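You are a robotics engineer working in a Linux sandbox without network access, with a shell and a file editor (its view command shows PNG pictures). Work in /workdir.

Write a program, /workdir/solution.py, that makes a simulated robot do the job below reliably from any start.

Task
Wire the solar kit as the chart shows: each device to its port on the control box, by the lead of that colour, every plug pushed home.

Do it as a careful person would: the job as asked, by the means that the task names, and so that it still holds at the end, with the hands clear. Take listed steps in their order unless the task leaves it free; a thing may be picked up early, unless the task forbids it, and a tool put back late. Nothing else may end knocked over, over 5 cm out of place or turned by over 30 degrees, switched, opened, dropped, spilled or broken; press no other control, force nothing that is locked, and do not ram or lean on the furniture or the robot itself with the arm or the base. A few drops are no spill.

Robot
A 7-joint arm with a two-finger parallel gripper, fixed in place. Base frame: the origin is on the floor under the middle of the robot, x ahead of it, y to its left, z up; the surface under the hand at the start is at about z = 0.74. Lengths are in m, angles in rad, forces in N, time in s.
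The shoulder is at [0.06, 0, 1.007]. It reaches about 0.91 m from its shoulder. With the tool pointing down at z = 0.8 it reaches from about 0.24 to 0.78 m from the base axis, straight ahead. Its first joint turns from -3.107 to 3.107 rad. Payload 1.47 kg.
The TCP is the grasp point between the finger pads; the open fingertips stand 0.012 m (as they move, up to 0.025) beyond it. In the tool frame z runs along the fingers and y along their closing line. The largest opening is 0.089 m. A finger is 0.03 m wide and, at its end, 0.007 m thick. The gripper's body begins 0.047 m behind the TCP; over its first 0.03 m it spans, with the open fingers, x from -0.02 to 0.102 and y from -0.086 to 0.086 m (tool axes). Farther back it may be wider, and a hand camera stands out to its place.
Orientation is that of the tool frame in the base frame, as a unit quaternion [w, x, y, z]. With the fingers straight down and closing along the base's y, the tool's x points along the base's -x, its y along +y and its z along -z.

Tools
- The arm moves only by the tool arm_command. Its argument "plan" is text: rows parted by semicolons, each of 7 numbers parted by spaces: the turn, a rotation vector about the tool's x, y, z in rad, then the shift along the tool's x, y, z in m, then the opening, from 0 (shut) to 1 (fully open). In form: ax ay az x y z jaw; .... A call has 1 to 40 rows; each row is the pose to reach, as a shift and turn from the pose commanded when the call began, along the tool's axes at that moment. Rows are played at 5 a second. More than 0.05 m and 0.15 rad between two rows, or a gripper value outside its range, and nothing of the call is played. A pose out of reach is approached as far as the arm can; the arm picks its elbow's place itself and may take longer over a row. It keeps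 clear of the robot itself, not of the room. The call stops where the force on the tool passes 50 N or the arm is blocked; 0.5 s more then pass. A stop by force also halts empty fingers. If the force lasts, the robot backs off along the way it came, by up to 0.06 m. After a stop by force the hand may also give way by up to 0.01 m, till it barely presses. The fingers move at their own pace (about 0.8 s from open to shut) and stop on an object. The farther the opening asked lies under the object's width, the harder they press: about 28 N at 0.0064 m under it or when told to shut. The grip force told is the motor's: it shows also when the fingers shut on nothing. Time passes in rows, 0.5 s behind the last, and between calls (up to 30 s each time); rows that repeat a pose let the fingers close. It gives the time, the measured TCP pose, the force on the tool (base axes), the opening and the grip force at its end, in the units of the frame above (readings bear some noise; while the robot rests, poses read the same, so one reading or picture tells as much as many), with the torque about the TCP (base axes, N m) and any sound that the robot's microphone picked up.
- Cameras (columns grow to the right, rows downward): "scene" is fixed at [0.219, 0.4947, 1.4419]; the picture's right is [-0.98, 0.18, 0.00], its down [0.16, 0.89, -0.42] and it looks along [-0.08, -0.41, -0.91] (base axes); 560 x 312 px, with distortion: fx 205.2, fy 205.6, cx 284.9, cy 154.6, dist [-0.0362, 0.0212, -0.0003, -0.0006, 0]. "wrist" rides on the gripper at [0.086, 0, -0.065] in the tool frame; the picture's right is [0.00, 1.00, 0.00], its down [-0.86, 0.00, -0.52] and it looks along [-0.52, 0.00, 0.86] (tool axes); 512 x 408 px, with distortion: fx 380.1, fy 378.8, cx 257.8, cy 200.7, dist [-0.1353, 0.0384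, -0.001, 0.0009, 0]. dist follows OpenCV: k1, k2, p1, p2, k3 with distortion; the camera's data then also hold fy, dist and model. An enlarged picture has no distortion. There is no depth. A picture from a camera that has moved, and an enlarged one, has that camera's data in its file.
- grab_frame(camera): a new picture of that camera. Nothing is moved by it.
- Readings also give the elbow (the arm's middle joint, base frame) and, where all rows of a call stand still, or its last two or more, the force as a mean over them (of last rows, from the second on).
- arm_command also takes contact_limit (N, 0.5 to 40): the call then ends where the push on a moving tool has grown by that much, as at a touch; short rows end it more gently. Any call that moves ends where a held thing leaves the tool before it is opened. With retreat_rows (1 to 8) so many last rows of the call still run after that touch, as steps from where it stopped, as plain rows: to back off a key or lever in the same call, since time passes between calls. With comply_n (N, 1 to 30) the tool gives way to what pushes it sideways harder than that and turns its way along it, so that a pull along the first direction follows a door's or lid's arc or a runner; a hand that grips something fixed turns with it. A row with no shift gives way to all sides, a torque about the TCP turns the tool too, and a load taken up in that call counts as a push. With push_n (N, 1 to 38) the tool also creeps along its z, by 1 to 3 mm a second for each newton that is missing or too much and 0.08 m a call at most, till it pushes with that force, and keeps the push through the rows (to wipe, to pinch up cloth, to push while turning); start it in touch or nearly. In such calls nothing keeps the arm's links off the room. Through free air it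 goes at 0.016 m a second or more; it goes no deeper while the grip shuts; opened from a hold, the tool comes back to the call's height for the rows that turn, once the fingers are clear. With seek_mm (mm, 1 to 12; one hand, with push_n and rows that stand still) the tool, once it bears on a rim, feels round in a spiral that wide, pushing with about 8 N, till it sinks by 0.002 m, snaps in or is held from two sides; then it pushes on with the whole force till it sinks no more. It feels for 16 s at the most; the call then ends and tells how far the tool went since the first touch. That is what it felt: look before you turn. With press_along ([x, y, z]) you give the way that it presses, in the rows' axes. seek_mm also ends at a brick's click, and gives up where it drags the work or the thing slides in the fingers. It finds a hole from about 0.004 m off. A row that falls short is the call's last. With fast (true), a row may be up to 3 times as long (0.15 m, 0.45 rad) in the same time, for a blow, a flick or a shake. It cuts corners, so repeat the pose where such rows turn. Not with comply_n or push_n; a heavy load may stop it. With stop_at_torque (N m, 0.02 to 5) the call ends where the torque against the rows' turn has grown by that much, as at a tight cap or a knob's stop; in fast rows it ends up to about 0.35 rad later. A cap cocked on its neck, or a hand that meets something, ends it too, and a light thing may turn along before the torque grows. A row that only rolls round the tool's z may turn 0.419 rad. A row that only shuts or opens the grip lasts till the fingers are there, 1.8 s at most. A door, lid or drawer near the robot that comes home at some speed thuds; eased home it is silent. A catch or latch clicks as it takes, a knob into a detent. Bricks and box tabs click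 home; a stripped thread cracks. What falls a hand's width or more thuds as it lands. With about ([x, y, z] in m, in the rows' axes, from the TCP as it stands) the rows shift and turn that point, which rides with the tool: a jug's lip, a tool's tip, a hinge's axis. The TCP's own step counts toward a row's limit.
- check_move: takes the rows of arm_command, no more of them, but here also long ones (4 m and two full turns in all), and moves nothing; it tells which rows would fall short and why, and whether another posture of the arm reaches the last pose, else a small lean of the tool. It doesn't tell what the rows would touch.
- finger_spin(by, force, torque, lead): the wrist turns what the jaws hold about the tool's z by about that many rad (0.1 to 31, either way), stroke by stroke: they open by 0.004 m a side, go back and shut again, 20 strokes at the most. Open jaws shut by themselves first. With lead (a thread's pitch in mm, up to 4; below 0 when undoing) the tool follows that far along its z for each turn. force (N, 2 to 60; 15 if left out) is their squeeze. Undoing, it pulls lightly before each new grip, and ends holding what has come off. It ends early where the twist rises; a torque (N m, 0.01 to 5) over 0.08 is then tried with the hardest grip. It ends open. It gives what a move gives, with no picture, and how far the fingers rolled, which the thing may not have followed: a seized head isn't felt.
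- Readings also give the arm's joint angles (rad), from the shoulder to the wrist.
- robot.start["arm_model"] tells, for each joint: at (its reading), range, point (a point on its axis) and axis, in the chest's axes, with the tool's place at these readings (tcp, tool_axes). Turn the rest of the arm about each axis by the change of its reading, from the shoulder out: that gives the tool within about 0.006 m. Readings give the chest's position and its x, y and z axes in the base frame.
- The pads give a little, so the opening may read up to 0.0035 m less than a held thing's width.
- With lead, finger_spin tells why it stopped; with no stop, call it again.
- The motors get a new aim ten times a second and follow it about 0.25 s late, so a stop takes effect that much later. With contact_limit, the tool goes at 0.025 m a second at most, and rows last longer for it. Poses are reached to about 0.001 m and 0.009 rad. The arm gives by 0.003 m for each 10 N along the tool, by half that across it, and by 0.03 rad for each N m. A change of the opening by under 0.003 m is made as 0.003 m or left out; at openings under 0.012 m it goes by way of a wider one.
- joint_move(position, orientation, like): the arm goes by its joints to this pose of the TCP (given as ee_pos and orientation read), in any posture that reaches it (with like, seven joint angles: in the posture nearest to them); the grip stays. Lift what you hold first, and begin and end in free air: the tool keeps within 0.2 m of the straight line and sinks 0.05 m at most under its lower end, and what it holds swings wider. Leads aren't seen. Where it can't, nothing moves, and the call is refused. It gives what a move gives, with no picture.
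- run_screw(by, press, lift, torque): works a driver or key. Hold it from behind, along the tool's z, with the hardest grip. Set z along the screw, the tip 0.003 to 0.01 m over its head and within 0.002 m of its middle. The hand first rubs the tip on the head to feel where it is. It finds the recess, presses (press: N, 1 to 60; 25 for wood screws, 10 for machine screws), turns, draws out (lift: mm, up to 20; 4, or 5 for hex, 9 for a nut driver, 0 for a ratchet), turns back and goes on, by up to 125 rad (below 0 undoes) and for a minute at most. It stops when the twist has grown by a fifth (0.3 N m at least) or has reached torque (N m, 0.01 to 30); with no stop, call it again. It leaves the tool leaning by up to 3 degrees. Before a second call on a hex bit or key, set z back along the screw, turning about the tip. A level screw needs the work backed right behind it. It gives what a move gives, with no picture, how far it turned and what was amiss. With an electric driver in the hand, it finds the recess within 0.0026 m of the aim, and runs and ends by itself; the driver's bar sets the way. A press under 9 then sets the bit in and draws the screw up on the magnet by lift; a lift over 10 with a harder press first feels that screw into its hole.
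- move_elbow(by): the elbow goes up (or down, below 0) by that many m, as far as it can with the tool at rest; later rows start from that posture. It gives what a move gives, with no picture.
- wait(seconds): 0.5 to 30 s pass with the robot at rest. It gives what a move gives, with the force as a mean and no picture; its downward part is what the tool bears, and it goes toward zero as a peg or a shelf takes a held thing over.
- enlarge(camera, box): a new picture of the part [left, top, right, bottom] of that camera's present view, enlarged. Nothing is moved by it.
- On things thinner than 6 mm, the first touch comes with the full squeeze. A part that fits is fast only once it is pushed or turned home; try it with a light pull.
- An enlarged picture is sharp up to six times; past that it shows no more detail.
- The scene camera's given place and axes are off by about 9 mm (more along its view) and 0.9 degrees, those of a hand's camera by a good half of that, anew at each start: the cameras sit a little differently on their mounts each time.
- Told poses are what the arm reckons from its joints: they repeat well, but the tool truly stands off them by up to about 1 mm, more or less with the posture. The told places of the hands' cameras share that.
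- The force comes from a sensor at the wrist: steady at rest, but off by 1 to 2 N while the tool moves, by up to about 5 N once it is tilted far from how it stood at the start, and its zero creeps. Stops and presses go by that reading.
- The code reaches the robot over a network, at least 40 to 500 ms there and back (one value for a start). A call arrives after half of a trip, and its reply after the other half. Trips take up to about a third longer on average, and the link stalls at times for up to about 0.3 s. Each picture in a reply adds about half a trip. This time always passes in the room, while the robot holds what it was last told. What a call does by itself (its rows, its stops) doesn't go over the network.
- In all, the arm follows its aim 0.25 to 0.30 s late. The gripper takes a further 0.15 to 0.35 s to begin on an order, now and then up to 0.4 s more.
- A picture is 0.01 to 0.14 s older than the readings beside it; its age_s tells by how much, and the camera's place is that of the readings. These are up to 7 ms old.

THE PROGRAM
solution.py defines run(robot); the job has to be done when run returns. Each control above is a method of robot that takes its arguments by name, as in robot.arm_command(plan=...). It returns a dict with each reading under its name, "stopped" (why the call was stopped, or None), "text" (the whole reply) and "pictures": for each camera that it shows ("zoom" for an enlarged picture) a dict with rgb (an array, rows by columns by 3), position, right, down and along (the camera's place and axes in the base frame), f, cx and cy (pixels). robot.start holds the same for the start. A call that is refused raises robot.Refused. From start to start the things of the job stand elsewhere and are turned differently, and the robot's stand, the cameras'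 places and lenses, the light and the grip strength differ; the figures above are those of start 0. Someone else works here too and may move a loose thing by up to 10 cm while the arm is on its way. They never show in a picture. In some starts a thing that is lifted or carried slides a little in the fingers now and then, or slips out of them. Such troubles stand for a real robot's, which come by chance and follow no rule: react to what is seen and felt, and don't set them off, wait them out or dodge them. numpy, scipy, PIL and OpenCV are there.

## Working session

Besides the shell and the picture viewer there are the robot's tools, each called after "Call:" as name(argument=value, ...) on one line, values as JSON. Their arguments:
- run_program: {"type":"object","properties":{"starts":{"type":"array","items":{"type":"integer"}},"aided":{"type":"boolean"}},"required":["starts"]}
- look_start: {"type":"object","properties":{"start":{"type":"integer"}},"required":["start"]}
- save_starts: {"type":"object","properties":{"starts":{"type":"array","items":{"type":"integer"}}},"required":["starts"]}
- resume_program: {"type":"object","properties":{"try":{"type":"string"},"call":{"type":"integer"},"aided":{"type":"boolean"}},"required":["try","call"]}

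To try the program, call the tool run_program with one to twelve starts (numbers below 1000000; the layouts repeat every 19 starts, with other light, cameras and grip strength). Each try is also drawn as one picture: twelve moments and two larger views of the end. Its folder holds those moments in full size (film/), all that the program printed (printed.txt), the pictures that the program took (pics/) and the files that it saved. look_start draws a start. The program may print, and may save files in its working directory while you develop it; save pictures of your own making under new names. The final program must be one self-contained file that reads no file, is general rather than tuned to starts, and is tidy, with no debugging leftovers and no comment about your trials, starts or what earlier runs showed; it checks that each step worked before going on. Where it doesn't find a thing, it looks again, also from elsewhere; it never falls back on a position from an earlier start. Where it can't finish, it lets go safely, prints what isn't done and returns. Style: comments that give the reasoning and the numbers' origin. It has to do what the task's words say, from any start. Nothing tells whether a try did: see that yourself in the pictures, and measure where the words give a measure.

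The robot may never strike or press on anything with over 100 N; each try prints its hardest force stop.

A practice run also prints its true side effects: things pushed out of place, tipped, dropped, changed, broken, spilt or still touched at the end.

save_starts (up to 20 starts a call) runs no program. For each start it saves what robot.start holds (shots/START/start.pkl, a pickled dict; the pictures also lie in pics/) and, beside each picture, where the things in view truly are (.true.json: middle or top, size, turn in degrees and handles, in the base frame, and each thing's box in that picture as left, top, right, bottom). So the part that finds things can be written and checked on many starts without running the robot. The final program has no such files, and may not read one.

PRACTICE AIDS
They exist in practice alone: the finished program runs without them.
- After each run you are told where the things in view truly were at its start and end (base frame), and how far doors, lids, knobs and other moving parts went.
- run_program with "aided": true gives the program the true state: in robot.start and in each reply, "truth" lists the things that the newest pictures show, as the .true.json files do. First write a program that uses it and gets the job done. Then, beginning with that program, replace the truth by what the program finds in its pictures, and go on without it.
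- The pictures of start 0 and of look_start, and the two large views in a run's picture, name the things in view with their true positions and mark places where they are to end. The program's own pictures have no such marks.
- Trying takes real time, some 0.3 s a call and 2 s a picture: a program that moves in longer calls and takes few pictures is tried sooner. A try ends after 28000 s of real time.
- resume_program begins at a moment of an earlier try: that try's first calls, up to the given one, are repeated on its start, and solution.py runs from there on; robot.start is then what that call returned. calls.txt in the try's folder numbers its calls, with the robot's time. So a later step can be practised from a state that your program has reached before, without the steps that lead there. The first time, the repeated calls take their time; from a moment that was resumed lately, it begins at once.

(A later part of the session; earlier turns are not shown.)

```bash
cd /workdir && cat src/head.py src/dev.py src/arm.py src/plan.py
```

```text
"""Wires the solar kit: five leads, ten plugs, seen with the hand camera alone once the control box is found."""
import itertools
from dataclasses import dataclass, field, replace

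import cv2
import numpy as np
from scipy.ndimage import map_coordinates
from scipy.optimize import least_squares, minimize
from scipy.spatial.transform import Rotation

# The chart, in the order of the box's ports from left to right: lead colour, port, device.
CHART = (('yellow', 'SOLAR', 'solar panel'), ('red', 'LAMP 1', 'round lamp'), ('blue', 'LAMP 2', 'tube lamp'),
         ('green', 'FAN', 'desk fan'), ('white', 'USB', 'radio'))
USB_LEAD = 'white'

# The kit's measures (m), taken from enlarged pictures.
TABLE = 0.74
BOX = (0.11, 0.21, 0.105)           # depth, width, height
PORT_PITCH = 0.038
SOCKET_LEVEL = TABLE + 0.035        # the same on the box and on the devices
DEVICE_TOP = 1.0                    # the solar panel's upper edge, with a margin
BOX_BAY = 0.125                     # the lamps' feet leave this much room on either side of the row's middle
TABLE_FRONT, TABLE_RIGHT, TABLE_LEFT = -0.33, -0.47, 0.42     # the table's edges from the middle of the row
HALF_BODY = 0.014                   # a plug's body is 28 mm long
PIN = 0.009
CORD = 0.004
LEAD_LENGTH = 0.47                  # from body to body

# log(red / green) and log(blue / green) of each lead, less those of the wood: this cancels the colour cast.
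TINTS = {'yellow': (0.04, -0.98), 'red': (0.82, 0.07), 'blue': (-0.66, 0.82), 'green': (-0.83, -0.24),
         'white': (-0.14, 0.26)}

# The hand.
FULL_OPENING = 0.089
TIP = 0.025                         # nearly shut fingers end this far beyond the TCP
LEAN = 0.3                          # fingers forward by this much keep the hand off the lamps
GRIP_BACK = 0.012                   # the TCP stands this far behind the middle of a plug's body
CARRY = TABLE + 0.125               # the TCP's height on the way to a socket
HOIST = TABLE + 0.55                # the TCP's height at which a lead held by one plug hangs clear of the table
LEAST_ROOM = 0.04                   # rad that a planned way has to leave to every joint's limit
MAST = np.array([-0.10, 0.18])      # the pole on the robot's stand, which the elbow has to avoid

# Plugging in.
PROBING = 13                        # N; takes even a stiff pin 1.5 mm into its hole, and doesn't move the box
BOX_HOLDS = 27                      # N; beyond this the box slides, even while the pin bears down on it
HARDEST_PUSH = 36                   # N; the task's push fits take 35 N at most
WIGGLES = ((0, 0.05, 0), (0, 0, 0.04), (0, -0.05, 0), (0, 0, -0.04))    # about as much play as a pin has in its hole
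PIN_SAG = 0.0012                    # the pin hangs this much under where the hand's readings put it
SEARCH_STEP = 0.0012                # a pin finds its hole from about half of this off
SEARCH = ((0, 0), (0, 1), (0, -1), (1, 0), (-1, 0), (1, 1), (-1, 1), (1, -1), (-1, -1), (0, 2), (2, 0.5), (-2, 0.5))

UP = np.array([0.0, 0.0, 1.0])


def plug_width(colour):
    return 0.017 if colour == USB_LEAD else 0.013


def plug_height(colour):
    return 0.011 if colour == USB_LEAD else 0.013
import pickle, time
np.set_printoptions(precision=4,suppress=True,linewidth=170)
_LOG=[]
def log(*a,**k):
    if not _LOG: _LOG.append(open('log.txt','w'))
    print(*a,file=_LOG[0],flush=True)
_T0=time.time(); _CALLS=[0]; _TIMES={}
class counted:
    def __init__(s,r): s._r=r
    def __getattr__(s,k):
        v=getattr(s._r,k)
        if k in('start','Refused'): return v
        def f(**a):
            _CALLS[0]+=1; t=time.time(); T=_TIMES.setdefault(k+('+cl' if 'contact_limit' in a else ''),[0,0])
            try: r=v(**a)
            finally: T[0]+=1; T[1]+=time.time()-t
            if 'heard' in r['text']: log('      HEARD',r['text'].split('heard')[1].split('\n')[0],_CALLS[0])
            return r
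        return f
def dump_map(job,ranked):
    M=job.table; COL={'yellow':(255,220,0),'red':(255,40,40),'blue':(60,100,255),'green':(0,220,60),'white':(255,255,255)}
    im=np.clip(sum(M.layers[k][...,None]*np.array(COL[k]) for k in COL)*0.8+40*~np.isfinite(M.range)[...,None],0,255).astype(np.uint8)
    px=lambda P:tuple(int(x) for x in ((P-M.corner)@M.axes.T/M.STEP)[::-1])
    for p in ranked: cv2.arrowedLine(im,px(p.middle),px(p.middle+heading(p.yaw)*0.035),(255,0,255),2)
    cv2.imwrite('map_%03d.png'%_CALLS[0],im[::-1,::-1,::-1])
    k=job.kit; pickle.dump(dict(layers={c:cv2.imencode('.png',np.uint8(v*255))[1] for c,v in M.layers.items()},wood=M.wood,origin=k.origin,yaw=k.yaw,box=k.box,box_yaw=k.box_yaw,mount=job.eye.mount,q=job.arm.q,tried=job.tried,
        sockets=[(s.place,s.yaw,s.filled) for s in k.sockets],start={a:job.arm.robot.start[a] for a in ('arm_model','chest position','chest axes','ee_pos','orientation','joint angles','opening')}),open('state_%03d.pkl'%_CALLS[0],'wb'))
def peek(job,name):
    pic=job.arm.robot.enlarge(camera='scene',box=[300,60,560,260])['pictures']['zoom']['rgb']; cv2.imwrite('peek_%03d_%s.png'%(_CALLS[0],name),pic[:,:,::-1])
def probe(job,name,colour):
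    if 'truth' not in job.arm.robot.start: return
    r=job.arm.robot.grab_frame(camera='wrist'); a=job.arm
    T=[t for t in r.get('truth',[]) if t['name']==colour+' plug']
    if not T: return
    t=min(T,key=lambda t:np.linalg.norm(t['centre']-a.p)); h=firm_hold(colour,np.array([0,0,TABLE+plug_height(colour)/2]),0.0)
    nominal=a.p+a.R@h.R.T@(np.array([0,0,TABLE+plug_height(colour)/2])-h.p); yaw=bearing(-a.R[:,0])
    log('    PROBE',name,np.round((t['centre']-nominal)@turn(UP*yaw)*1e3,1),'yaw',round((t['yaw']-np.degrees(yaw))%180-90),'tilt',t['tilt'],'z',t['foot_top_z'])


def unit(v):
    v = np.asarray(v, float)
    return v / np.linalg.norm(v, axis=-1, keepdims=True)


def heading(yaw):
    return np.array([np.cos(yaw), np.sin(yaw), 0.0])


def left_of(yaw):
    return heading(yaw + np.pi / 2)


def bearing(v):
    return np.arctan2(v[..., 1], v[..., 0])


def at_level(p, z):
    return np.array([p[0], p[1], z])


def wrap(a):
    return (a + np.pi) % (2 * np.pi) - np.pi


def turn(rotvec):
    return Rotation.from_rotvec(rotvec).as_matrix()


def turn_of(R):
    return Rotation.from_matrix(R).as_rotvec()


def from_quat(q):
    return Rotation.from_quat([q[1], q[2], q[3], q[0]]).as_matrix()


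def tool(yaw, lean=0.0, roll=0.0):
    return Rotation.from_euler('ZXY', [yaw, roll, -lean]).as_matrix() @ np.diag([-1.0, 1.0, -1.0])


class Kinematics:
    def __init__(self, start):
        m = start['arm_model']
        chest, axes = np.array(start['chest position']), np.array(start['chest axes']).T
        self.at, self.limits = np.array(m['at']), np.array(m['range'])
        self.points = np.array(m['point']) @ axes.T + chest
        self.axes = unit(np.array(m['axis']) @ axes.T)
        self.tcp = axes @ m['tcp'] + chest
        self.tool = Rotation.from_matrix(axes @ np.array(m['tool_axes']).T).as_matrix()
        self.cross = np.array([np.cross(np.eye(3), a) for a in self.axes])

    def chain(self, Q):
        n = len(Q)
        R, t = np.tile(np.eye(3), (n, 1, 1)), np.zeros((n, 3))
        points, axes = np.empty((n, 7, 3)), np.empty((n, 7, 3))
        for i, K in enumerate(self.cross):
            points[:, i], axes[:, i] = R @ self.points[i] + t, R @ self.axes[i]
            a = (Q[:, i] - self.at[i])[:, None, None]
            R = R @ (np.eye(3) + np.sin(a) * K + (1 - np.cos(a)) * (K @ K))
            t = points[:, i] - R @ self.points[i]
        p = R @ self.tcp + t
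        J = np.concatenate([np.cross(axes, p[:, None] - points), axes], 2).transpose(0, 2, 1)
        return p, R @ self.tool, J, points

    def track(self, Q, p, R, steps):
        for k in range(steps + 1):
            now, Rn, J, points = self.chain(Q)
            e = np.c_[p - now, turn_of(R @ Rn.transpose(0, 2, 1))]
            if k == steps:
                return Q, np.abs(e).max(1) < 2e-3, points
            Jt = J.transpose(0, 2, 1)
            d = (Jt @ np.linalg.solve(J @ Jt + 2e-5 * np.eye(6), e[..., None]))[..., 0]
            Q = Q + d / np.maximum(1, np.abs(d).max(1, keepdims=True) / 0.4)

    def room(self, Q, points):
        joints = np.minimum(Q - self.limits[:, 0], self.limits[:, 1] - Q).min(1)
        elbow = points[:, 3]
        mast = np.linalg.norm(elbow[:, :2] - MAST, axis=1)
        return np.minimum.reduce([joints, (elbow[:, 2] - 1.06) * 4, (mast - 0.13) * 6, (Q[:, 3] - 0.55),
                                  np.full(len(Q), 0.4)])

    def postures(self, p, R):
        az = np.arctan2(p[1], p[0] - 0.06)
        seeds = np.array([[az + a, b, -a, 2.2, 0, 0.7, 0] for a in np.arange(-1.75, 1.8, 0.35)
                          for b in (-0.9, -0.5, -0.2, 0.2, 0.5, 0.9)])
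        seeds[:, 6] = wrap(az - np.arctan2(R[1, 0], R[0, 0]))
        Q, ok, _ = self.track(seeds, p, R, 25)
        Q = Q[ok]
        if not len(Q):
            return Q
        null = np.linalg.svd(self.chain(Q)[2])[2][:, -1]
        Q = np.vstack([Q + s * null for s in (-0.4, -0.2, 0, 0.2, 0.4)])
        Q, ok, points = self.track(Q, p, R, 4)
        Q[:, ::2] = wrap(Q[:, ::2])
        # Postures with the shoulder or the wrist turned backwards add nothing, and the way to them leads round the back.
        plain = (np.abs(Q[:, 0] - az) < 2) & (np.abs(Q[:, 0]) < 2.6) & (np.abs(Q[:, 0] + Q[:, 2] - az) < 1.7) & (np.abs(Q[:, 4]) < 1.9)
        Q = Q[ok & plain & (self.room(Q, points) > 0.02)]
        return Q[np.unique(np.round(Q / 0.15), axis=0, return_index=True)[1]]

    def follow(self, Q, poses):
        room = np.full(len(Q), np.inf)
        for p, R in poses:
            Q, ok, points = self.track(Q, p, R, 2)
            room = np.minimum(room, np.where(ok, self.room(Q, points), -1))
        return Q, room


def between(p, R, way, step=0.04, swing=0.13):
    out = []
    for p1, R1 in way:
        rv = turn_of(R.T @ R1)
        n = max(1, int(np.ceil(max(np.linalg.norm(p1 - p) / step, np.linalg.norm(rv) / swing))))
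        out += [(p + (p1 - p) * k / n, R @ turn(rv * k / n)) for k in range(1, n + 1)]
        p, R = p1, R1
    return out


def hand_points(p, R, jaw):
    """Corners of the hand's outline: fingertips, finger roots, knuckles, body, camera and the block opposite it."""
    parts = [((-0.015, 0.015), jaw / 2 + 0.007, (0.025,)), ((-0.016, 0.016), jaw / 2 + 0.014, (0.013,)),
             ((-0.007, 0.007), jaw / 2 + 0.051, (-0.043,)), ((-0.02, 0.033), 0.051, (-0.047,)),
             ((-0.037, 0.037), 0.047, (-0.15,)), ((0.085, 0.112), 0.013, (-0.065, -0.095)),
             ((-0.056,), 0.02, (-0.079, -0.117))]
    return np.vstack([block(x, (-y, y), z) for x, y, z in parts]) @ R.T + p


class Arm:
    """Moves in the base frame. p and R are the tool's place and axes as last measured."""

    def __init__(self, robot):
        self.robot, self.kin, self.snaps = robot, Kinematics(robot.start), 0
        self.note(robot.start)
        self.jaw = min(self.opening, FULL_OPENING)
        self.gap = lambda points: points[:, 2].min() - DEVICE_TOP

    def note(self, reply):
        self.reply = reply
        self.p, self.R = np.array(reply['ee_pos']), from_quat(reply['orientation'])
        self.q, self.opening = np.array(reply['joint angles']), reply['opening']
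        self.force = np.array(reply['ft_force'])
        self.snaps += 'snap' in reply['text']

    def play(self, poses, jaw=None, **options):
        """Plays poses as rows. True if the last one was reached with no stop."""
        self.jaw = self.jaw if jaw is None else jaw
        while poses:
            part, poses = poses[:40], poses[40:]
            rows = [(*turn_of(self.R.T @ R), *self.R.T @ (p - self.p), self.jaw / FULL_OPENING) for p, R in part]
            self.note(self.robot.arm_command(plan='; '.join(' '.join('%.5f' % v for v in row) for row in rows), **options))
            if self.reply['stopped'] or np.linalg.norm(self.p - part[-1][0]) > 0.015:
                log('      stop:', str(self.reply['stopped'])[:70], self.p - part[-1][0], np.round(self.reply['ft_force'], 1))
                return False
        return True

    def move(self, way, jaw=None, step=0.035, **options):
        return self.play(between(self.p, self.R, way, step), jaw, **options)

    def shift(self, by, **options):
        return self.move([(self.p + by, self.R)], **options)

    def grip(self, jaw):
        if abs(jaw - self.jaw) > 0.001:
            self.play([(self.p, self.R)], jaw)

    def jump(self, p, R, q):
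        x, y, z, w = Rotation.from_matrix(R).as_quat()
        try:
            self.note(self.robot.joint_move(position=[float(v) for v in p], like=[float(v) for v in q],
                                            orientation=[float(v) for v in (w, x, y, z)]))
        except self.robot.Refused:
            log('      REFUSED', p, q, self.q)
            return False
        return np.linalg.norm(self.p - p) < 0.01

    def posture(self, p, R, then=()):
        """(joint angles, room) of the posture at p, R from which the way `then` can be followed."""
        Q = self.kin.postures(p, R)
        if not len(Q):
            return None, -1.0
        room = self.kin.follow(Q, [(p, R)] + between(p, R, then))[1]
        k = np.argmax(np.minimum(room, 0.22) * 12 - np.abs(Q - self.q).max(1) * 0.3 - 10 * (room < LEAST_ROOM))
        return Q[k], room[k]

    def can_follow(self, way):
        return self.posture(*way[0], way[1:])[1] >= LEAST_ROOM

    def clearance(self, way, jaw):
        """The hand's least distance from all that stands on the table, along a way."""
        return min(self.gap(hand_points(p, R, jaw)) for p, R in [way[0]] + between(*way[0], way[1:], 0.015))

    def path_is_free(self, q0, q1, margin=0.03):
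        """Whether the hand keeps its distance while the joints go evenly from one posture to another."""
        p, R, _, _ = self.kin.chain(np.linspace(q0, q1, 25))
        points = [hand_points(*pose, self.jaw) for pose in zip(p, R)]
        gaps = np.array([min(self.gap(hand), hand[:, 2].min() - TABLE - 0.02) for hand in points])
        return gaps.min() > min(margin, gaps[0] - 0.004, gaps[-1] - 0.004)

    def stopovers(self, p, R, q):
        """(p, R, posture) in the open, from which the last bit to the posture q at p, R is short and free."""
        for part in (0.3, 0.6, 1.0):
            over = p + (aloft(p) - p) * part
            Q, ok, points = self.kin.track(q[None], over, R, 8)
            if ok[0] and self.kin.room(Q, points)[0] > 0.02 and np.abs(Q[0] - q).max() < 1.2:
                yield over, R, Q[0]
        for axes in (R, tool(bearing(-R[:, 0]))):
            for via in sorted(self.kin.postures(aloft(p), axes), key=lambda via: np.abs(via - q).max())[:9:3]:
                yield aloft(p), axes, via

    def reach(self, p, R, then=()):
        """Takes the hand to p, R by its joints, by way of the open air if need be."""
        q = self.posture(p, R, then)[0]
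        if q is None:
            return False
        for again in (False, True):
            if again:
< truncated lines 316-380 >
...lace they mostly refuse near it too."""
    order = np.argsort(cost)
    for _ in range(count):
        if len(order):
            yield order[0]
            order = order[np.linalg.norm(places[order] - places[order[0]], axis=1) > 0.06]


class Planner:
    """Works out from a map of the table how a plug can be got at."""

    def __init__(self, kit, table):
        self.kit, self.arm, self.table = kit, kit.arm, table

    def share(self, layer, zone, middle, yaw):
        return self.table.read(layer, placed(zone, middle, yaw)).mean(-1)

    def fits(self, hold):
        return self.kit.gap(hand_points(hold.p, hold.R, hold.jaw)) > 0.004

    def anchor(self, colour):
        """Where the lead's other end is fixed, if it is."""
        return next((socket.place for socket in self.kit.sockets if socket.colour == colour and socket.filled), None)

    def crossed(self, plug):
        """Whether another lead lies across the plug."""
        axis = placed(patch((-0.024, 0.014), 0.001), plug.middle, plug.yaw)
        return (self.table.read(self.table.others(plug.colour), axis) > 0.6).mean() > 0.02

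    def lies_free(self, plug):
        """The leaning fingertips touch the table with their rear half; in front they clear a cord, but not a plug."""
        anything, thick = self.table.clutter(plug.colour, plug.cord[:8], plug)
        hold = firm_hold(plug.colour, plug.middle, plug.yaw)
        return (not self.crossed(plug)
                and self.share(anything, finger_zone((-0.02, -0.004), hold.width, hold.jaw), plug.middle, plug.yaw) < 0.02
                and self.share(thick, finger_zone((-0.022, 0.011), hold.width, hold.jaw), plug.middle, plug.yaw) < 0.02)

    def route(self, colour, hold, p, R, height, then=()):
        """A way from a hold up, across and to p, R that the hand clears and the joints allow, or None."""
        top, end, anchor = at_level(hold.p, height), at_level(p, max(height, p[2])), self.anchor(colour)
        if anchor is not None and np.linalg.norm(anchor - hold.p) > LEAD_LENGTH - 0.09:
            # A stretched lead has no slack for the lift, so the hand gives way towards its other end.
            top = top + unit(at_level(anchor - hold.p, 0)) * 0.04
        short = turn_of(R @ hold.R.T)[2]
        # Where the last joint would run out, the plug goes the long way round, higher, to pass over its own cord.
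        for swing, rise in [(short, 0.0)] + [(short - np.sign(short) * 2 * np.pi, 0.05)] * bool(then):
            tries = 0
            for out in (0.0, 0.04, 0.08, 0.13, 0.19):
                bow = UP * rise - heading(self.kit.yaw) * out
                way = [(hold.p, hold.R), (top + at_level(bow, 0) / 4, hold.R)] + [
                    (top + (end - top) * t + bow * np.sin(np.pi * t) ** 0.7, turn(UP * swing * t) @ hold.R)
                    for t in (0.25, 0.5, 0.75)] + [(end, R), (p, R)]
                if tries < 2 and self.arm.clearance(way, hold.width) > 0.003:
                    if self.arm.can_follow([hold.raised(0.08), *way, *then]):
                        return way
                    tries += 1
        return None

    def way_to(self, plug, socket):
        """The way on which the plug, taken in the firm hold, goes straight to this socket, or None."""
        hold = firm_hold(plug.colour, plug.middle, plug.yaw)
        return self.route(plug.colour, hold, *waiting_pose(socket), CARRY, [home_pose(socket)]) if self.fits(hold) else None

    def crowding(self, colour, places, yaws):
        """How much of the other leads lies where this lead's plug would land, to within the 2 cm that it strays."""
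        clutter = np.float32(self.table.others(colour) > 0.4)
        return (3 * self.share(clutter, patch((-0.04, 0.035), 0.025)[::3], places, yaws)
                + 2 * self.share(clutter, patch((-0.06, 0.06), 0.045)[::7], places, yaws)
                + np.abs(self.kit.uv(places)[0] + 0.15))

    def hoist(self, plug, hold, landing, end, yaw, then=()):
        """(lift, rest): hoists the whole lead clear and pays it out again. None if the arm can't.

        A lead that is drawn straight from under another stays linked with it, and the two then tug at the box.
        Paid out from above it lies on top of all others: its far plug at the landing, and the hand at `end`
        with this plug pointing along yaw. All of it is done over the table's middle, in case anything falls.
        """
        (u, v), travel = self.kit.uv(plug.cord[:40].mean(0)), bearing(end - landing)
        middle = self.kit.point(np.clip(u, -0.17, -0.13), np.clip(v, -0.28, 0.24), TABLE + 0.3)
        flip = wrap(bearing(-hold.R[:, 0]) - plug.yaw)

        def leaning(p, pointing, share=1.0):
            """Far out, the hand gets to the top only if it leans outwards."""
            lean = share * np.clip((np.hypot(*p[:2]) - 0.42) * 5, 0, 0.8)
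            return p, turn(-left_of(bearing(p)) * lean) @ tool(pointing + flip)

        # Paid out straight behind the hand, the cord gets no twist, and the far plug comes to lie flat; the
        # lean twists it by as much as it is. Where the joints don't allow this, a round plug may land any way up.
        lean = np.clip((np.hypot(*landing[:2]) - 0.42) * 5, 0, 0.8) * np.sin(travel - bearing(landing))
        aside = wrap(travel - yaw)
        for part in (1.0, 0.7) if plug.colour == USB_LEAD else (1.0, 0.5, 0.0):
            pointing = yaw + part * (aside + lean)
            # The cord hangs 4 cm behind the hand. The way down bulges, so that the far plug tips over towards the hand.
            above, top = at_level(landing + heading(pointing) * 0.04, HOIST), at_level(middle, HOIST)
            down = [leaning(above, pointing)] + [
                leaning(at_level(above + (end - above) * across, end[2] + (HOIST - 0.04 - end[2]) * high),
                        yaw + part * (aside * still + lean * (1 - across)), 1 - across)
                for across, high, still in ((0, 1, 1), (0.47, 0.8, 1), (0.83, 0.42, 0.5))]
            down.append((end, turn(UP * (yaw - plug.yaw)) @ hold.R))
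            short = wrap(pointing - plug.yaw)
            for swing in (short, short - np.sign(short) * 2 * np.pi):
                turned = [leaning(top + (above - top) * way, plug.yaw + swing * t) for way, t in ((0, 0.2), (0.3, 0.45), (0.6, 0.7))]
                lift, rest = [(hold.p, hold.R), hold.raised(0.04), (middle, hold.R), turned[0]], turned[1:] + down
                if (self.arm.clearance(lift + rest, hold.width) > 0.003
                        and self.arm.can_follow([hold.raised(0.08), *lift, *rest, *then])):
                    log('    landing', np.array(self.kit.uv(landing)), 'swing %.1f part %.1f' % (swing, part))
                    return lift, rest
        return None

    def hoist_to(self, plug, socket, other):
        """The hoist that brings a lead's first plug to this socket and lays the second ready for the other."""
        kit, hold = self.kit, firm_hold(plug.colour, plug.middle, plug.yaw)
        before, places = waiting_pose(socket)[0], self.landings(plug.colour)
        span, yaws = np.linalg.norm((places - before)[:, :2], axis=1), bearing(places - before)
        # The free plug lands on the side of its own socket, so that the lead will make a plain loop.
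        side = np.sign((other.place - socket.place) @ left_of(kit.yaw))
        cost = (self.crowding(plug.colour, places, yaws) + np.abs(span - 0.32) + 5 * np.maximum(np.abs(span - 0.31) - 0.08, 0)
                + 10 * (side * (places - socket.place) @ left_of(kit.yaw) < 0.15))
        for k in spread_out(places, cost, 5 * self.fits(hold)):
            if self.way_to(Plug(plug.colour, at_level(places[k], plug.middle[2]), yaws[k], 0), other):
                way = self.hoist(plug, hold, places[k], before, socket.yaw, [home_pose(socket)])
                if way:
                    return way
        return None

    def lay_out(self, plug, holds):
        """(hold, lift, rest) that hoists a loose lead and lays it out with both plugs in the open."""
        places = self.landings(plug.colour)
        cost = self.crowding(plug.colour, places, np.full(len(places), self.kit.yaw + np.pi / 2))
        for hold in itertools.islice(holds, 4):
            for k in spread_out(places, cost, 2):
                j = np.argmin(cost + 3 * np.abs(np.linalg.norm(places - places[k], axis=1) - 0.32))
                for far, near in ((places[j], places[k]), (places[k], places[j])):
                    swing = turn(UP * (bearing(near - far) - plug.yaw))
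                    end = replace(hold, p=at_level(near + swing @ (hold.p - plug.middle), hold.p[2]), R=swing @ hold.R)
                    way = self.fits(end) and self.hoist(plug, hold, far, end.raised(0.07)[0], bearing(near - far), [end.raised(0)])
                    if way:
                        return hold, *way
        return None

    def body_holds(self, plug):
        """Upright fingers that stop just above the cords take a plug by its upper half."""
        thick, width = self.table.clutter(plug.colour, plug.cord[:8], plug)[1], plug_width(plug.colour)
        for along, flip in itertools.product((0, -0.008, 0.008), (0, np.pi)):
            point, R, jaw = plug.middle + heading(plug.yaw) * along, tool(plug.yaw + flip), width + 0.008
            hold = Hold(standing(point, R, jaw), R, jaw, width, CORD + 0.0003)
            if self.fits(hold) and self.share(thick, finger_zone((-0.016, 0.016), width, jaw), point, plug.yaw) < 0.02:
                yield hold

    def cord_holds(self, colour, cord, indices, plug=None):
        """Holds on the cord at those of its points where it lies alone."""
        for k in indices:
            stretch = cord[max(k - 6, 0):k + 7]
            yaw, anything = bearing(stretch[0] - stretch[-1]), self.table.clutter(colour, stretch, plug)[0]
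            point = stretch[2:-2].mean(0)
            if self.share(anything, finger_zone((-0.016, 0.016), 0, 0.016), point, yaw) < 0.02:
                for flip in (0, np.pi):
                    hold = Hold(standing(point, tool(yaw + flip), 0.016), tool(yaw + flip), 0.016, CORD)
                    if self.fits(hold):
                        yield hold

    def landings(self, colour):
        """Places in the open middle of the table that the lead reaches."""
        kit, anchor = self.kit, self.anchor(colour)
        places = np.array([kit.point(u, v) for u in np.arange(-0.24, -0.07, 0.01) for v in np.arange(-0.36, 0.33, 0.01)])
        places = places[(np.hypot(*places[:, :2].T) > 0.3) & (kit.gaps(places + UP * 0.03) > 0.04)]
        return places if anchor is None else places[np.linalg.norm(places - anchor, axis=1) < LEAD_LENGTH - 0.1]

    def move_plug(self, plug, holds, sockets):
        """(hold, way) that lays the plug where the firm hold can take it and bring it to one of the sockets."""
        # The cord is springy: a plug stays as it is laid only if it points away from where its cord lies,
        # and if it has been drawn there rather than pushed.
        pivot = plug.cord[30] if len(plug.cord) > 30 else plug.middle - heading(plug.yaw) * 0.14
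        places = self.landings(plug.colour)
        yaws = bearing(places - pivot) + wrap(plug.yaw - bearing(plug.middle - pivot)) / 2
        moved, pushed = (np.linalg.norm(places - plug.middle, axis=1),
                         np.linalg.norm(plug.middle - pivot) - np.linalg.norm(places - pivot, axis=1))
        clutter = self.table.clutter(plug.colour, plug.cord[:30], plug)[0]
        cost = (moved + (moved < 0.025) + 2 * np.maximum(pushed, 0)
                + 3 * self.share(clutter, patch((-0.026, 0.022), 0.022)[::3], places, yaws)
                + self.share(clutter, patch((-0.04, 0.034), 0.034)[::7], places, yaws))
        for hold in itertools.islice(holds, 4):
            order, tries = np.argsort(cost)[:400], 0
            while len(order) and tries < 4:
                k, order = order[0], order[1:]
                laid = Plug(plug.colour, at_level(places[k], plug.middle[2]), yaws[k], 0)
                swing, firm = turn(UP * (yaws[k] - plug.yaw)), firm_hold(plug.colour, laid.middle, laid.yaw)
                end = replace(hold, p=laid.middle + swing @ (hold.p - plug.middle), R=swing @ hold.R, jaw=hold.jaw + 0.01)
                if self.fits(end) and self.fits(replace(firm, jaw=firm.jaw + 0.025)):
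                    way = self.route(plug.colour, hold, end.p, end.R, hold.p[2] + 0.045)
                    if way and any(self.way_to(laid, socket) for socket in sockets):
                        return hold, way
                    # What the joints refuse at one place they mostly refuse near it too.
                    order, tries = order[np.linalg.norm(places[order] - places[k], axis=1) > 0.06], tries + 1
        return None

    def drag_cord(self, colour, cord, holds):
        """(hold, way) that draws the cord's first point, and what hangs on it, after the hand into the open."""
        places = self.landings(colour)
        middle = np.linalg.norm(places - self.kit.point(-0.16, 0), axis=1)
        for hold in itertools.islice(holds, 6):
            drawn = np.linalg.norm(places - cord[0], axis=1) - np.linalg.norm(hold.p - cord[0])
            cost = 2 * np.abs(drawn - 0.08) + 0.5 * np.linalg.norm(places - hold.p, axis=1) + 0.5 * middle
            for k in np.argsort(cost)[:100:20]:
                end = replace(hold, p=at_level(places[k], hold.p[2]), jaw=hold.jaw + 0.01)
                way = self.fits(end) and self.route(colour, hold, end.p, end.R, hold.p[2] + 0.08)
                if way:
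                    return hold, way
        return None

    def rake(self, plug):
        """(hold, pull): shut fingers, slanted away from the kit, go down behind the cord and draw it out."""
        kit, best = self.kit, (np.inf, None)
        anything, thick = self.table.clutter(plug.colour, plug.cord[:25], plug)
        distance = kit.gaps(plug.middle + UP * 0.05)
        for k, side in itertools.product(range(4, min(len(plug.cord) - 3, 14), 3), (-1, 1)):
            yaw = bearing(plug.cord[k - 3] - plug.cord[k + 3])
            inward = left_of(yaw) * np.sign(left_of(yaw) @ heading(kit.yaw))
            R = tool(bearing(inward) - side * np.pi / 2, 0, side * 0.6)
            edge = at_level(plug.cord[k] + inward * 0.007, TABLE)
            hold = Hold(edge - R @ (0, -side * 0.007, TIP), R, 0.0, 0.0)
            pull = -inward * np.clip(0.085 - distance + 0.002 * k, 0.03, 0.07)
            track = patch((-0.008, np.linalg.norm(pull) + 0.012), 0.017)
            cost = (0.002 * k + self.share(anything, track, edge, bearing(pull))
                    + 3 * self.share(thick, track, edge, bearing(pull)))
            way = [(hold.p + UP * 0.08 + pull / 2, R), hold.raised(0.03), hold.raised(0), (hold.p + pull, R)]
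            if (cost < best[0] and inward @ heading(kit.yaw) > 0.5 and self.arm.clearance(way, 0) > 0.002
                    and self.arm.can_follow(way)):
                best = cost, (hold, pull)
        return best[1]
```

```bash
cd /workdir && cat src/kit.py src/table.py
```

```text
class Eye:
    """The hand camera."""

    def __init__(self, arm):
        self.arm, self.mount = arm, np.zeros(6)
        self.first = Picture(arm.robot.start['pictures']['wrist'])
        self.place, self.axes = arm.R.T @ (self.first.c - arm.p), arm.R.T @ self.first.R

    def facing(self, target, R, distance, above=0.0):
        """The TCP's place at which the target shows that far off, and by that angle above the picture's middle."""
        return target - R @ (self.place + self.axes @ (0, -np.sin(above), np.cos(above)) * distance)

    def go(self, target, R, distance, above=0.0):
        """Turns the camera on a target, if the hand has room there."""
        p = self.facing(target, R, distance, above)
        return self.arm.gap(hand_points(p, R, self.arm.jaw)) > 0.006 and self.arm.reach(p, R)

    def look(self):
        return Picture(self.arm.robot.grab_frame(camera='wrist')['pictures']['wrist'], self.mount)

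    def fingers(self, picture):
        """The part of a picture that the fingers hide."""
        arm, hidden = self.arm, np.zeros((picture.height, picture.width), np.uint8)
        for side in (-1, 1):
            finger = block((-0.017, 0.017), side * (arm.jaw / 2 + np.array([-0.003, 0.02])), (-0.02, TIP))
            cv2.fillConvexPoly(hidden, hull(picture.pixels(finger @ arm.R.T + arm.p)).astype(np.int32), 1)
        return hidden

    def zoom(self, points):
        """An enlarged picture of the part of the present view that holds these points."""
        arm, size = self.arm, np.array([self.first.width, self.first.height])
        local = (points - arm.p) @ arm.R - self.place
        uv = self.first.pixels(self.first.c + local @ self.axes @ self.first.R.T)
        # The box keeps the picture's shape, and past six times there is no more detail.
        extent = np.ceil(size * np.clip((np.ptp(uv, axis=0) / size).max(), 1 / 6, 1))
        corner = np.clip(np.round((uv.min(0) + uv.max(0) - extent) / 2), 0, size - extent)
        reply = arm.robot.enlarge(camera='wrist', box=[int(v) for v in (*corner, *corner + extent)])
        return Picture(reply['pictures']['zoom'], self.mount)


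@dataclass(eq=False)
class Socket:
    name: str
    colour: str
    place: np.ndarray = None    # the middle of its mouth, once it is found
    yaw: float = 0.0            # the way into it
    filled: bool = False        # its plug is in it
    home: bool = False          # and has been heard or seen to be home
    sightings: list = field(default_factory=list)

    def around(self, sideways, up):
        return placed(block((0,), (-sideways, sideways), (0,)), self.place, self.yaw)[[0, 0, 1, 1]] + np.outer(
            (-up, up, -up, up), UP)


class Kit:
    """Where the box, the row of devices and their sockets are."""

    def __init__(self, eye):
        self.eye, self.arm = eye, eye.arm
        self.ports = [Socket(port + ' port', colour) for colour, port, _ in CHART]
        self.devices = [Socket(device, colour) for colour, _, device in CHART]
        self.sockets = self.ports + self.devices
        self.box = self.box_yaw = self.origin = self.yaw = None
        self.spots, self.row_known = [], False

    def point(self, u, v, z=TABLE):
        """Row axes: u runs into the devices' faces from their line, v to the left from the box."""
        return at_level(self.origin + u * heading(self.yaw) + v * left_of(self.yaw), z)

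    def uv(self, points):
        return (points - self.origin) @ heading(self.yaw), (points - self.origin) @ left_of(self.yaw)

    def box_gap(self, points):
        local = points - self.box
        return np.maximum.reduce([-local @ heading(self.box_yaw), np.abs(local @ left_of(self.box_yaw)) - BOX[1] / 2,
                                  points[..., 2] - TABLE - BOX[2]])

    def gaps(self, points):
        """How far each point is from the box, from the devices (taken as one wall) and from the plugs in place."""
        (u, v), z = self.uv(points), points[..., 2]
        wall = np.maximum(-u, z - DEVICE_TOP)
        lamps = [device.place for device in self.devices[1:3] if device.place is not None]
        if len(lamps) == 2:
            wall = np.maximum(wall, BOX_BAY - np.abs(v - self.uv(np.mean(lamps, 0))[1]))
        gaps = [wall, 0.15 - u, self.box_gap(points)]      # the chart stands 0.26 behind
        for socket in self.sockets:
            if socket.filled:
                local = points - socket.place
                gaps.append(np.maximum.reduce([-local @ heading(socket.yaw) - 0.045, local[..., 2] - 0.008,
                                               np.abs(local @ left_of(socket.yaw)) - 0.009, -local[..., 2] - 0.02]))
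        return np.minimum.reduce(gaps)

    def gap(self, points):
        return self.gaps(points).min()

    def is_open(self, points):
        """Which points lie on the table in front of the kit."""
        u, v = self.uv(points)
        return (self.gaps(points) > 0) & (u > TABLE_FRONT - 0.01) & (v > TABLE_RIGHT - 0.01) & (v < TABLE_LEFT + 0.01)

    def box_stayed(self, picture, hidden):
        """Whether the box's top is orange all over, as far as this picture shows it."""
        top = placed(patch((0.006, BOX[0] - 0.006), BOX[1] / 2 - 0.006), at_level(self.box, TABLE + BOX[2]), self.box_yaw)
        rgb, inside = picture.sample(top[None], hidden)
        return inside.mean() < 0.3 or is_orange(rgb)[inside].mean() > 0.9

    def set_box(self, middle, yaw):
        self.box, self.box_yaw = middle, yaw
        for k, port in enumerate(self.ports):
            port.place, port.yaw = middle + left_of(yaw) * PORT_PITCH * (2 - k), yaw

    def find_box(self, azimuth):
        """Looks for the box from high up, first at this azimuth and then further and further round."""
        self.arm.grip(FULL_OPENING)     # half-shut fingers would hide it
        for swing in (0, 0.5, -0.5, 1.1, -1.1):
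            aim, lean = azimuth + swing, 0.0
            while lean < 0.3 and self.arm.reach(heading(aim) * 0.36 + UP * 1.12, tool(aim, lean)):
                overlap, middle, yaw = find_box(self.eye.look())
                log('box', overlap, middle, yaw)
                if overlap > 0.87:
                    self.set_box(middle, yaw)
                    return True
                if overlap < 0.4:
                    break
                aim, lean = bearing(middle), lean + 0.2
        return False

    def sight_ports(self):
        """Finds the five ports in the present view; they have to agree on how far they are off."""
        picture = self.eye.zoom(np.vstack([port.around(0.028, 0.022) for port in self.ports]))
        best = {port: socket_spots(picture, port.place, port.yaw, port.colour == USB_LEAD, (0.017, 0.012))[:1]
                for port in self.ports}
        best = {port: spots[0] for port, spots in best.items() if spots and spots[0].score > 0.4}
        if len(best) < 3:
            return False
        shifts = np.array([spot.place() - port.place for port, spot in best.items()])
        agree = np.linalg.norm(shifts - np.median(shifts, 0), axis=1) < 0.004
        log('  ports', ['%.2f' % spot.score for spot in best.values()], np.median(shifts, 0), agree.sum())
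        if agree.sum() < 3:
            return False
        for port in itertools.compress(best, agree):
            port.sightings.append(best[port])
        return True

    def calibrate(self):
        """Fits the camera's mount and the box's place to the sightings of the ports from all sides."""
        spots = [(2 - k, spot) for k, port in enumerate(self.ports) for spot in port.sightings]

        def errors(x):
            pictures = {spot.picture: Picture(spot.picture.data, x[:6]) for _, spot in spots}
            misses = [(pictures[spot.picture].pixels(x[6:9] + left_of(x[9]) * PORT_PITCH * k) - spot.pixel)
                      / spot.picture.K[0, 0] for k, spot in spots]
            # Sightings are good to about 0.002 rad; the mount is off by about 5 mm and half a degree.
            return np.r_[np.ravel(misses) / 0.002, x[:3] / 0.005, x[3:6] / 0.009, (x[8] - SOCKET_LEVEL) / 0.0005]

        fit = least_squares(errors, np.r_[self.eye.mount, self.box, self.box_yaw], loss='soft_l1', x_scale=0.001)
        self.eye.mount = fit.x[:6]
        self.set_box(at_level(fit.x[6:9], SOCKET_LEVEL), fit.x[9])
        log('  fit', fit.x, 'rms %.2f' % np.sqrt(np.mean(fit.fun[:-7] ** 2)))
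        return np.sqrt(np.mean(fit.fun[:-7] ** 2)) < 2.5

    def study_box(self):
        """Looks at the ports from five sides: turning the camera about them shows how it sits on its mount."""
        self.origin, self.yaw, self.arm.gap = self.box, self.box_yaw, self.gap
        self.arm.grip(0.03)
        seen = 0
        for port in self.ports:
            port.sightings = []
        for swing, lean, distance in ((0, 0.3, 0.27), (0, 0.65, 0.21), (-0.6, 0.35, 0.24), (0, 0.2, 0.21),
                                      (0.6, 0.35, 0.24), (0.3, 0.5, 0.25), (-0.3, 0.5, 0.25)):
            if seen < 5 and self.eye.go(self.box, tool(self.box_yaw + swing, lean), distance) and self.sight_ports():
                seen += 1
                fits = self.calibrate()
        self.origin, self.yaw = self.box, self.box_yaw
        return seen >= 4 and fits

    def measure(self, socket, reach, least=0.4):
        """The socket as the present view shows it within reach (sideways, up) of where it is thought to be."""
        picture = self.eye.zoom(socket.around(reach[0] + 0.013, reach[1] + 0.012))
        spots = socket_spots(picture, socket.place, socket.yaw, socket.colour == USB_LEAD, reach)
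        log('  measure', socket.name, [('%.2f' % s.score, s.kind(), s.place() - socket.place) for s in spots[:2]])
        return spots[0] if spots and spots[0].score > least else None

    def correct(self, socket, place):
        if socket in self.ports:
            self.set_box(self.box + place - socket.place, self.box_yaw)
        else:
            socket.place = place

    def find_devices(self, swing=0.0, close=False):
        """Goes along the row: at first higher than any device, since the box may stand askew to it."""
        for v in (0.23, -0.22, -0.39):
            middle, R = self.point(0, v, SOCKET_LEVEL), tool(self.yaw + swing, 0.4 if close else 0.2)
            if (self.eye.go(middle, R, 0.28) if close and self.row_known else
                    self.arm.reach(at_level(self.eye.facing(middle, R, 0.4), DEVICE_TOP + 0.04), R)):
                picture = self.eye.zoom(np.array([middle + side * left_of(self.yaw) for side in (-0.15, 0.15)]))
                for usb, depth in itertools.product((False, True), ruler(0.01 if self.row_known else 0.13, 0.02)):
                    self.spots += socket_spots(picture, middle + depth * heading(self.yaw), self.yaw, usb, (0.13, 0.02))
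                self.name_devices(self.fit_row())
            if all(device.place is not None for device in self.devices):
                break

    def fit_row(self):
        """The devices' sockets stand on one line. Finds it and returns the spots on it, best first."""
        distinct = []
        for spot in sorted(self.spots, key=lambda spot: -spot.score):
            if (spot.score > (0.55 if spot.usb else 0.45) and spot.kind()
                    and abs((spot.place() - self.box) @ left_of(self.box_yaw)) > BOX[1] / 2 + 0.025
                    and all(np.linalg.norm(spot.place() - other.place()) > 0.015 for other in distinct)):
                distinct.append(spot)
        places = np.array([spot.place() for spot in distinct]).reshape(-1, 3)
        weights = np.array([spot.score for spot in distinct]) ** 3
        best, members = 0.0, np.zeros(len(places), bool)
        for a, b in itertools.permutations(places[:12], 2):
            yaw = bearing(a - b) - np.pi / 2
            near = np.abs((places - a) @ heading(yaw)) < 0.006
            if (np.linalg.norm(a - b) > 0.08 and abs(wrap(yaw - self.box_yaw)) < 0.6
                    and abs((self.box - a) @ heading(yaw)) < 0.13 and weights[near].sum() > best):
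                best, members = weights[near].sum(), near
        if best < 0.9:
            return []
        u, v = self.uv(places[members])
        slope, offset = np.polyfit(v, u, 1, w=weights[members])
        self.origin, self.yaw = self.point(offset, 0, SOCKET_LEVEL), self.yaw - np.arctan(slope)
        self.row_known = members.sum() >= 3
        return list(itertools.compress(distinct, members))

    def name_devices(self, spots):
        """A device is known by the face around its socket. Of the pale ones the round lamp's is the whiter."""
        dark, pale, teal, brown = ([spot for spot in spots if spot.kind() == kind]
                                   for kind in ('dark', 'pale', 'teal', 'brown'))
        lamps = sorted(pale[:2], key=lambda spot: -spot.ground.sum()) if len(pale) > 1 else []
        for device, found in zip(self.devices, (dark, lamps, lamps[1:], teal, brown)):
            device.yaw = self.yaw
            if found and self.row_known and device.place is None:
                device.place = found[0].place()
                log('  device', device.name, np.array(self.uv(device.place)), '%.2f' % found[0].score)

    def find_missing(self):
        """Looks for the devices that are not found yet from nearer, and from either side."""
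        for swing in (0.0, 0.4, -0.4):
            if any(device.place is None for device in self.devices):
                log('NOTE missing devices')
                self.find_devices(swing, close=True)

    def survey(self):
        overlap, middle, _ = find_box(Picture(self.arm.robot.start['pictures']['scene']))
        azimuth = bearing(middle) if overlap > 0.5 else 0.0
        for swing in (0, 0.2, -0.2):
            if self.find_box(azimuth + swing) and self.study_box():
                self.find_devices()
                self.find_missing()
                return True
        return False


@dataclass
class Plug:
    """A plug that lies on the table."""
    colour: str
    middle: np.ndarray
    yaw: float                  # where its pin points
    score: float
    cord: np.ndarray = None     # points along its cord, from the strain relief on


class TableMap:
    """The table in front of the devices as seen from above, 1 mm to the cell, with a layer for each lead."""
    STEP, FRONT, RIGHT, SHAPE = 0.001, -0.37, -0.52, (410, 1000)

    def __init__(self, origin, yaw, is_open):
        self.axes = np.array([heading(yaw), left_of(yaw)])
        self.corner = at_level(origin, TABLE + 0.005) + (self.FRONT, self.RIGHT) @ self.axes
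        self.cells = self.corner + np.moveaxis(np.indices(self.SHAPE), 0, -1) * self.STEP @ self.axes
        self.open = is_open(self.cells)
        self.range = np.full(self.SHAPE, np.inf)
        self.layers = {colour: np.zeros(self.SHAPE, np.float32) for colour in TINTS}
        self.wood = None

    def paste(self, picture, hidden):
        """Takes over what this picture shows from nearer than those before it."""
        rgb, inside = picture.sample(self.cells, hidden)
        inside &= self.open
        if inside.sum() < 1000:
            return
        chroma, light = tint(cv2.GaussianBlur(rgb, (0, 0), 0.7))
        typical = np.median(np.c_[chroma[inside], light[inside]], 0)
        if self.wood is None:
            self.wood = typical
        # The wood's own brightness is taken from the surroundings, since the arm's shadow lies across it.
        ground = cv2.medianBlur(np.uint8(np.where(inside, light, typical[2]) * 45), 71) / np.float32(45)
        distance = np.linalg.norm(self.cells - picture.c, axis=-1)
        better = inside & (distance < self.range + 0.02)
        self.range[better] = distance[better]
        for colour, layer in self.layers.items():
            layer[better] = share(chroma[better] - self.wood[:2], (light - ground)[better], colour)

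    def read(self, layer, points):
        index = (points - self.corner) @ self.axes.T / self.STEP
        return map_coordinates(layer, np.moveaxis(index, -1, 0), order=1)

    def others(self, colour):
        return np.max([layer for name, layer in self.layers.items() if name != colour], 0)

    def plugs(self, colour):
        """The plugs of that colour, best first: a body with a cord behind it and nothing of its colour around it."""
        own, side = self.layers[colour], plug_width(colour) / 2
        covered = np.maximum(own, 0.6 * self.others(colour))
        nose = HALF_BODY + (PIN if colour == USB_LEAD else 0)     # the USB shell is as bright as the body
        body, tail = patch((-0.013, 0.013), side - 0.001), patch((-0.036, -0.015), 0.001)
        around = ((0.5, patch((-0.013, 0.013), side + 0.004, side + 0.0015)),
                  (0.4, patch((nose + 0.002, nose + 0.007), side)),
                  (0.3, patch((-0.023, -0.016), side + 0.001, 0.0055)))

        def score(middle, yaw):
            return (self.read(covered, placed(body, middle, yaw)).mean(-1)
                    + 0.45 * self.read(covered, placed(tail, middle, yaw)).mean(-1)
                    - sum(weight * self.read(own, placed(part, middle, yaw)).mean(-1) for weight, part in around))

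        fill = cv2.GaussianBlur(own, (0, 0), 4)[::3, ::3]
        seeds = np.argwhere(fill > 0.52)
        seeds = self.cells[::3, ::3][tuple(seeds[np.argsort(-fill[tuple(seeds.T)])[:300]].T)]
        yaws = np.linspace(-np.pi, np.pi, 32, endpoint=False)
        scores = np.array([score(seeds, np.full(len(seeds), yaw)) for yaw in yaws])
        found = []
        while scores.size and scores.max() > 0.8 and len(found) < 4:
            k, i = np.unravel_index(scores.argmax(), scores.shape)
            x = np.array([*seeds[i, :2], yaws[k]])
            fit = minimize(lambda x: -score(at_level(x, 0), x[2]), x, method='Nelder-Mead', options=dict(
                initial_simplex=[x, *(x + np.diag([0.002, 0.002, 0.08]))], xatol=1e-3, fatol=1e-3))
            plug = Plug(colour, at_level(fit.x, TABLE + plug_height(colour) / 2), wrap(fit.x[2]), -fit.fun)
            scores[:, i] = 0
            scores[:, (np.abs((seeds - plug.middle) @ heading(plug.yaw)) < 0.026)
                   & (np.abs((seeds - plug.middle) @ left_of(plug.yaw)) < side + 0.002)] = 0
            found.append(plug)
        found = sorted((plug for plug in found if plug.score > 0.95), key=lambda plug: -plug.score)
        for plug in found:
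            plug.cord = self.trace(colour, plug.middle - heading(plug.yaw) * 0.024, plug.yaw + np.pi, 0.3)
        # Bright parts of the robot's stand show at the table's front edge, but they have no cord.
        return [plug for plug in found if len(plug.cord) > 30 or (plug.middle - self.corner) @ self.axes[0] > 0.065]

    def cord_ends(self, colour):
        """Both ends of the longest stretch of this lead's cord that shows, each as a plug with no score."""
        seeds, longest = self.cells[blurred(self.layers[colour], 1.5) > 0.55], []
        yaws = np.linspace(0, np.pi, 12, endpoint=False)
        for seed in seeds[::len(seeds) // 12 + 1]:
            yaw = yaws[self.read(self.layers[colour], placed(patch((-0.015, 0.015), 0), seed, yaws)).mean(1).argmax()]
            cord = np.vstack([self.trace(colour, seed, yaw, 0.45)[:0:-1], self.trace(colour, seed, yaw + np.pi, 0.45)])
            longest = max(longest, cord, key=len)
        ends = (longest, longest[::-1]) if len(longest) > 20 else ()
        return [Plug(colour, cord[0], bearing(cord[0] - cord[4]), 0.0, cord) for cord in ends]

    def covers(self, plug):
        """The colours of the leads that lie across this plug's cord: there they show, and it does not."""
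        hidden = plug.cord[self.read(self.layers[plug.colour], plug.cord) < 0.3]
        return {colour for colour, layer in self.layers.items() if (self.read(layer, hidden) > 0.6).any()}

    def before(self, socket):
        """The colours of the leads that come close to a socket."""
        zone = placed(patch((-0.03, -0.004), 0.05), socket.place, socket.yaw)
        return {colour for colour, layer in self.layers.items() if (self.read(layer, zone) > 0.6).sum() > 8}

    def clutter(self, colour, cord, plug=None):
        """Two layers of all that lies about besides this cord and plug: anything, and what is thicker than a cord."""
        own = self.layers[colour].copy()
        outline = [(cord, 9)] + ([(placed(patch((-0.02, 0.024), 0), plug.middle, plug.yaw),
                                   round(plug_width(colour) / self.STEP) + 5)] if plug else [])
        for points, width in outline:
            cells = np.round((points - self.corner) @ self.axes.T / self.STEP).astype(np.int32)
            cv2.polylines(own, [cells[:, ::-1].copy()], False, 0, width)
        anything = np.maximum(own, self.others(colour))
        thick = cv2.morphologyEx(np.uint8(anything > 0.5), cv2.MORPH_OPEN, np.ones((7, 7)))
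        return np.float32(blurred(anything, 1) > 0.4), np.float32(cv2.dilate(thick, np.ones((3, 3))))

    def trace(self, colour, point, yaw, length):
        """Follows a cord from a point on, also under other cords. Returns its points, 4 mm apart."""
        ridge = cv2.GaussianBlur(self.layers[colour], (0, 0), 1.5)
        ridge = np.maximum(ridge, 0.35 * cv2.GaussianBlur(self.others(colour), (0, 0), 1.5))
        # Arcs 24 mm long, which may set off a little askew; a cord bends no tighter than a radius of 13 mm.
        askew, bend = (a.ravel() for a in np.meshgrid(np.linspace(-0.3, 0.3, 7), np.linspace(-0.3, 0.3, 13)))
        turns = askew[:, None] + bend[:, None] * np.arange(0.5, 6)
        points = [np.array(point)]
        while len(points) * CORD < length:
            steps = CORD * np.stack([np.cos(yaw + turns), np.sin(yaw + turns), 0 * turns], -1)
            value = self.read(ridge, points[-1] + steps.cumsum(1)).mean(1) - 0.15 * np.abs(askew) - 0.2 * np.abs(bend)
            k = value.argmax()
            if value[k] < 0.22:
                break
            points.append(points[-1] + steps[k, 0])
            yaw += askew[k] + bend[k]
        return np.array(points)


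def patch(along, outer, inner=0.0):
    """Points 2 mm apart or less that fill a strip on either side of the x axis."""
    x = np.linspace(*along, int((along[1] - along[0]) / 0.002) + 2)
    y = np.linspace(inner, outer, int((outer - inner) / 0.002) + 2)
    return block(x, np.unique(np.r_[-y, y]), (0,))


def placed(points, middle, yaw):
    """Points given along and across a heading, for one place or for many."""
    cos, sin = np.cos(yaw)[..., None], np.sin(yaw)[..., None]
    x, y = points[:, 0], points[:, 1]
    return np.asarray(middle)[..., None, :] + np.stack([x * cos - y * sin, x * sin + y * cos, 0 * x * cos], -1)
```

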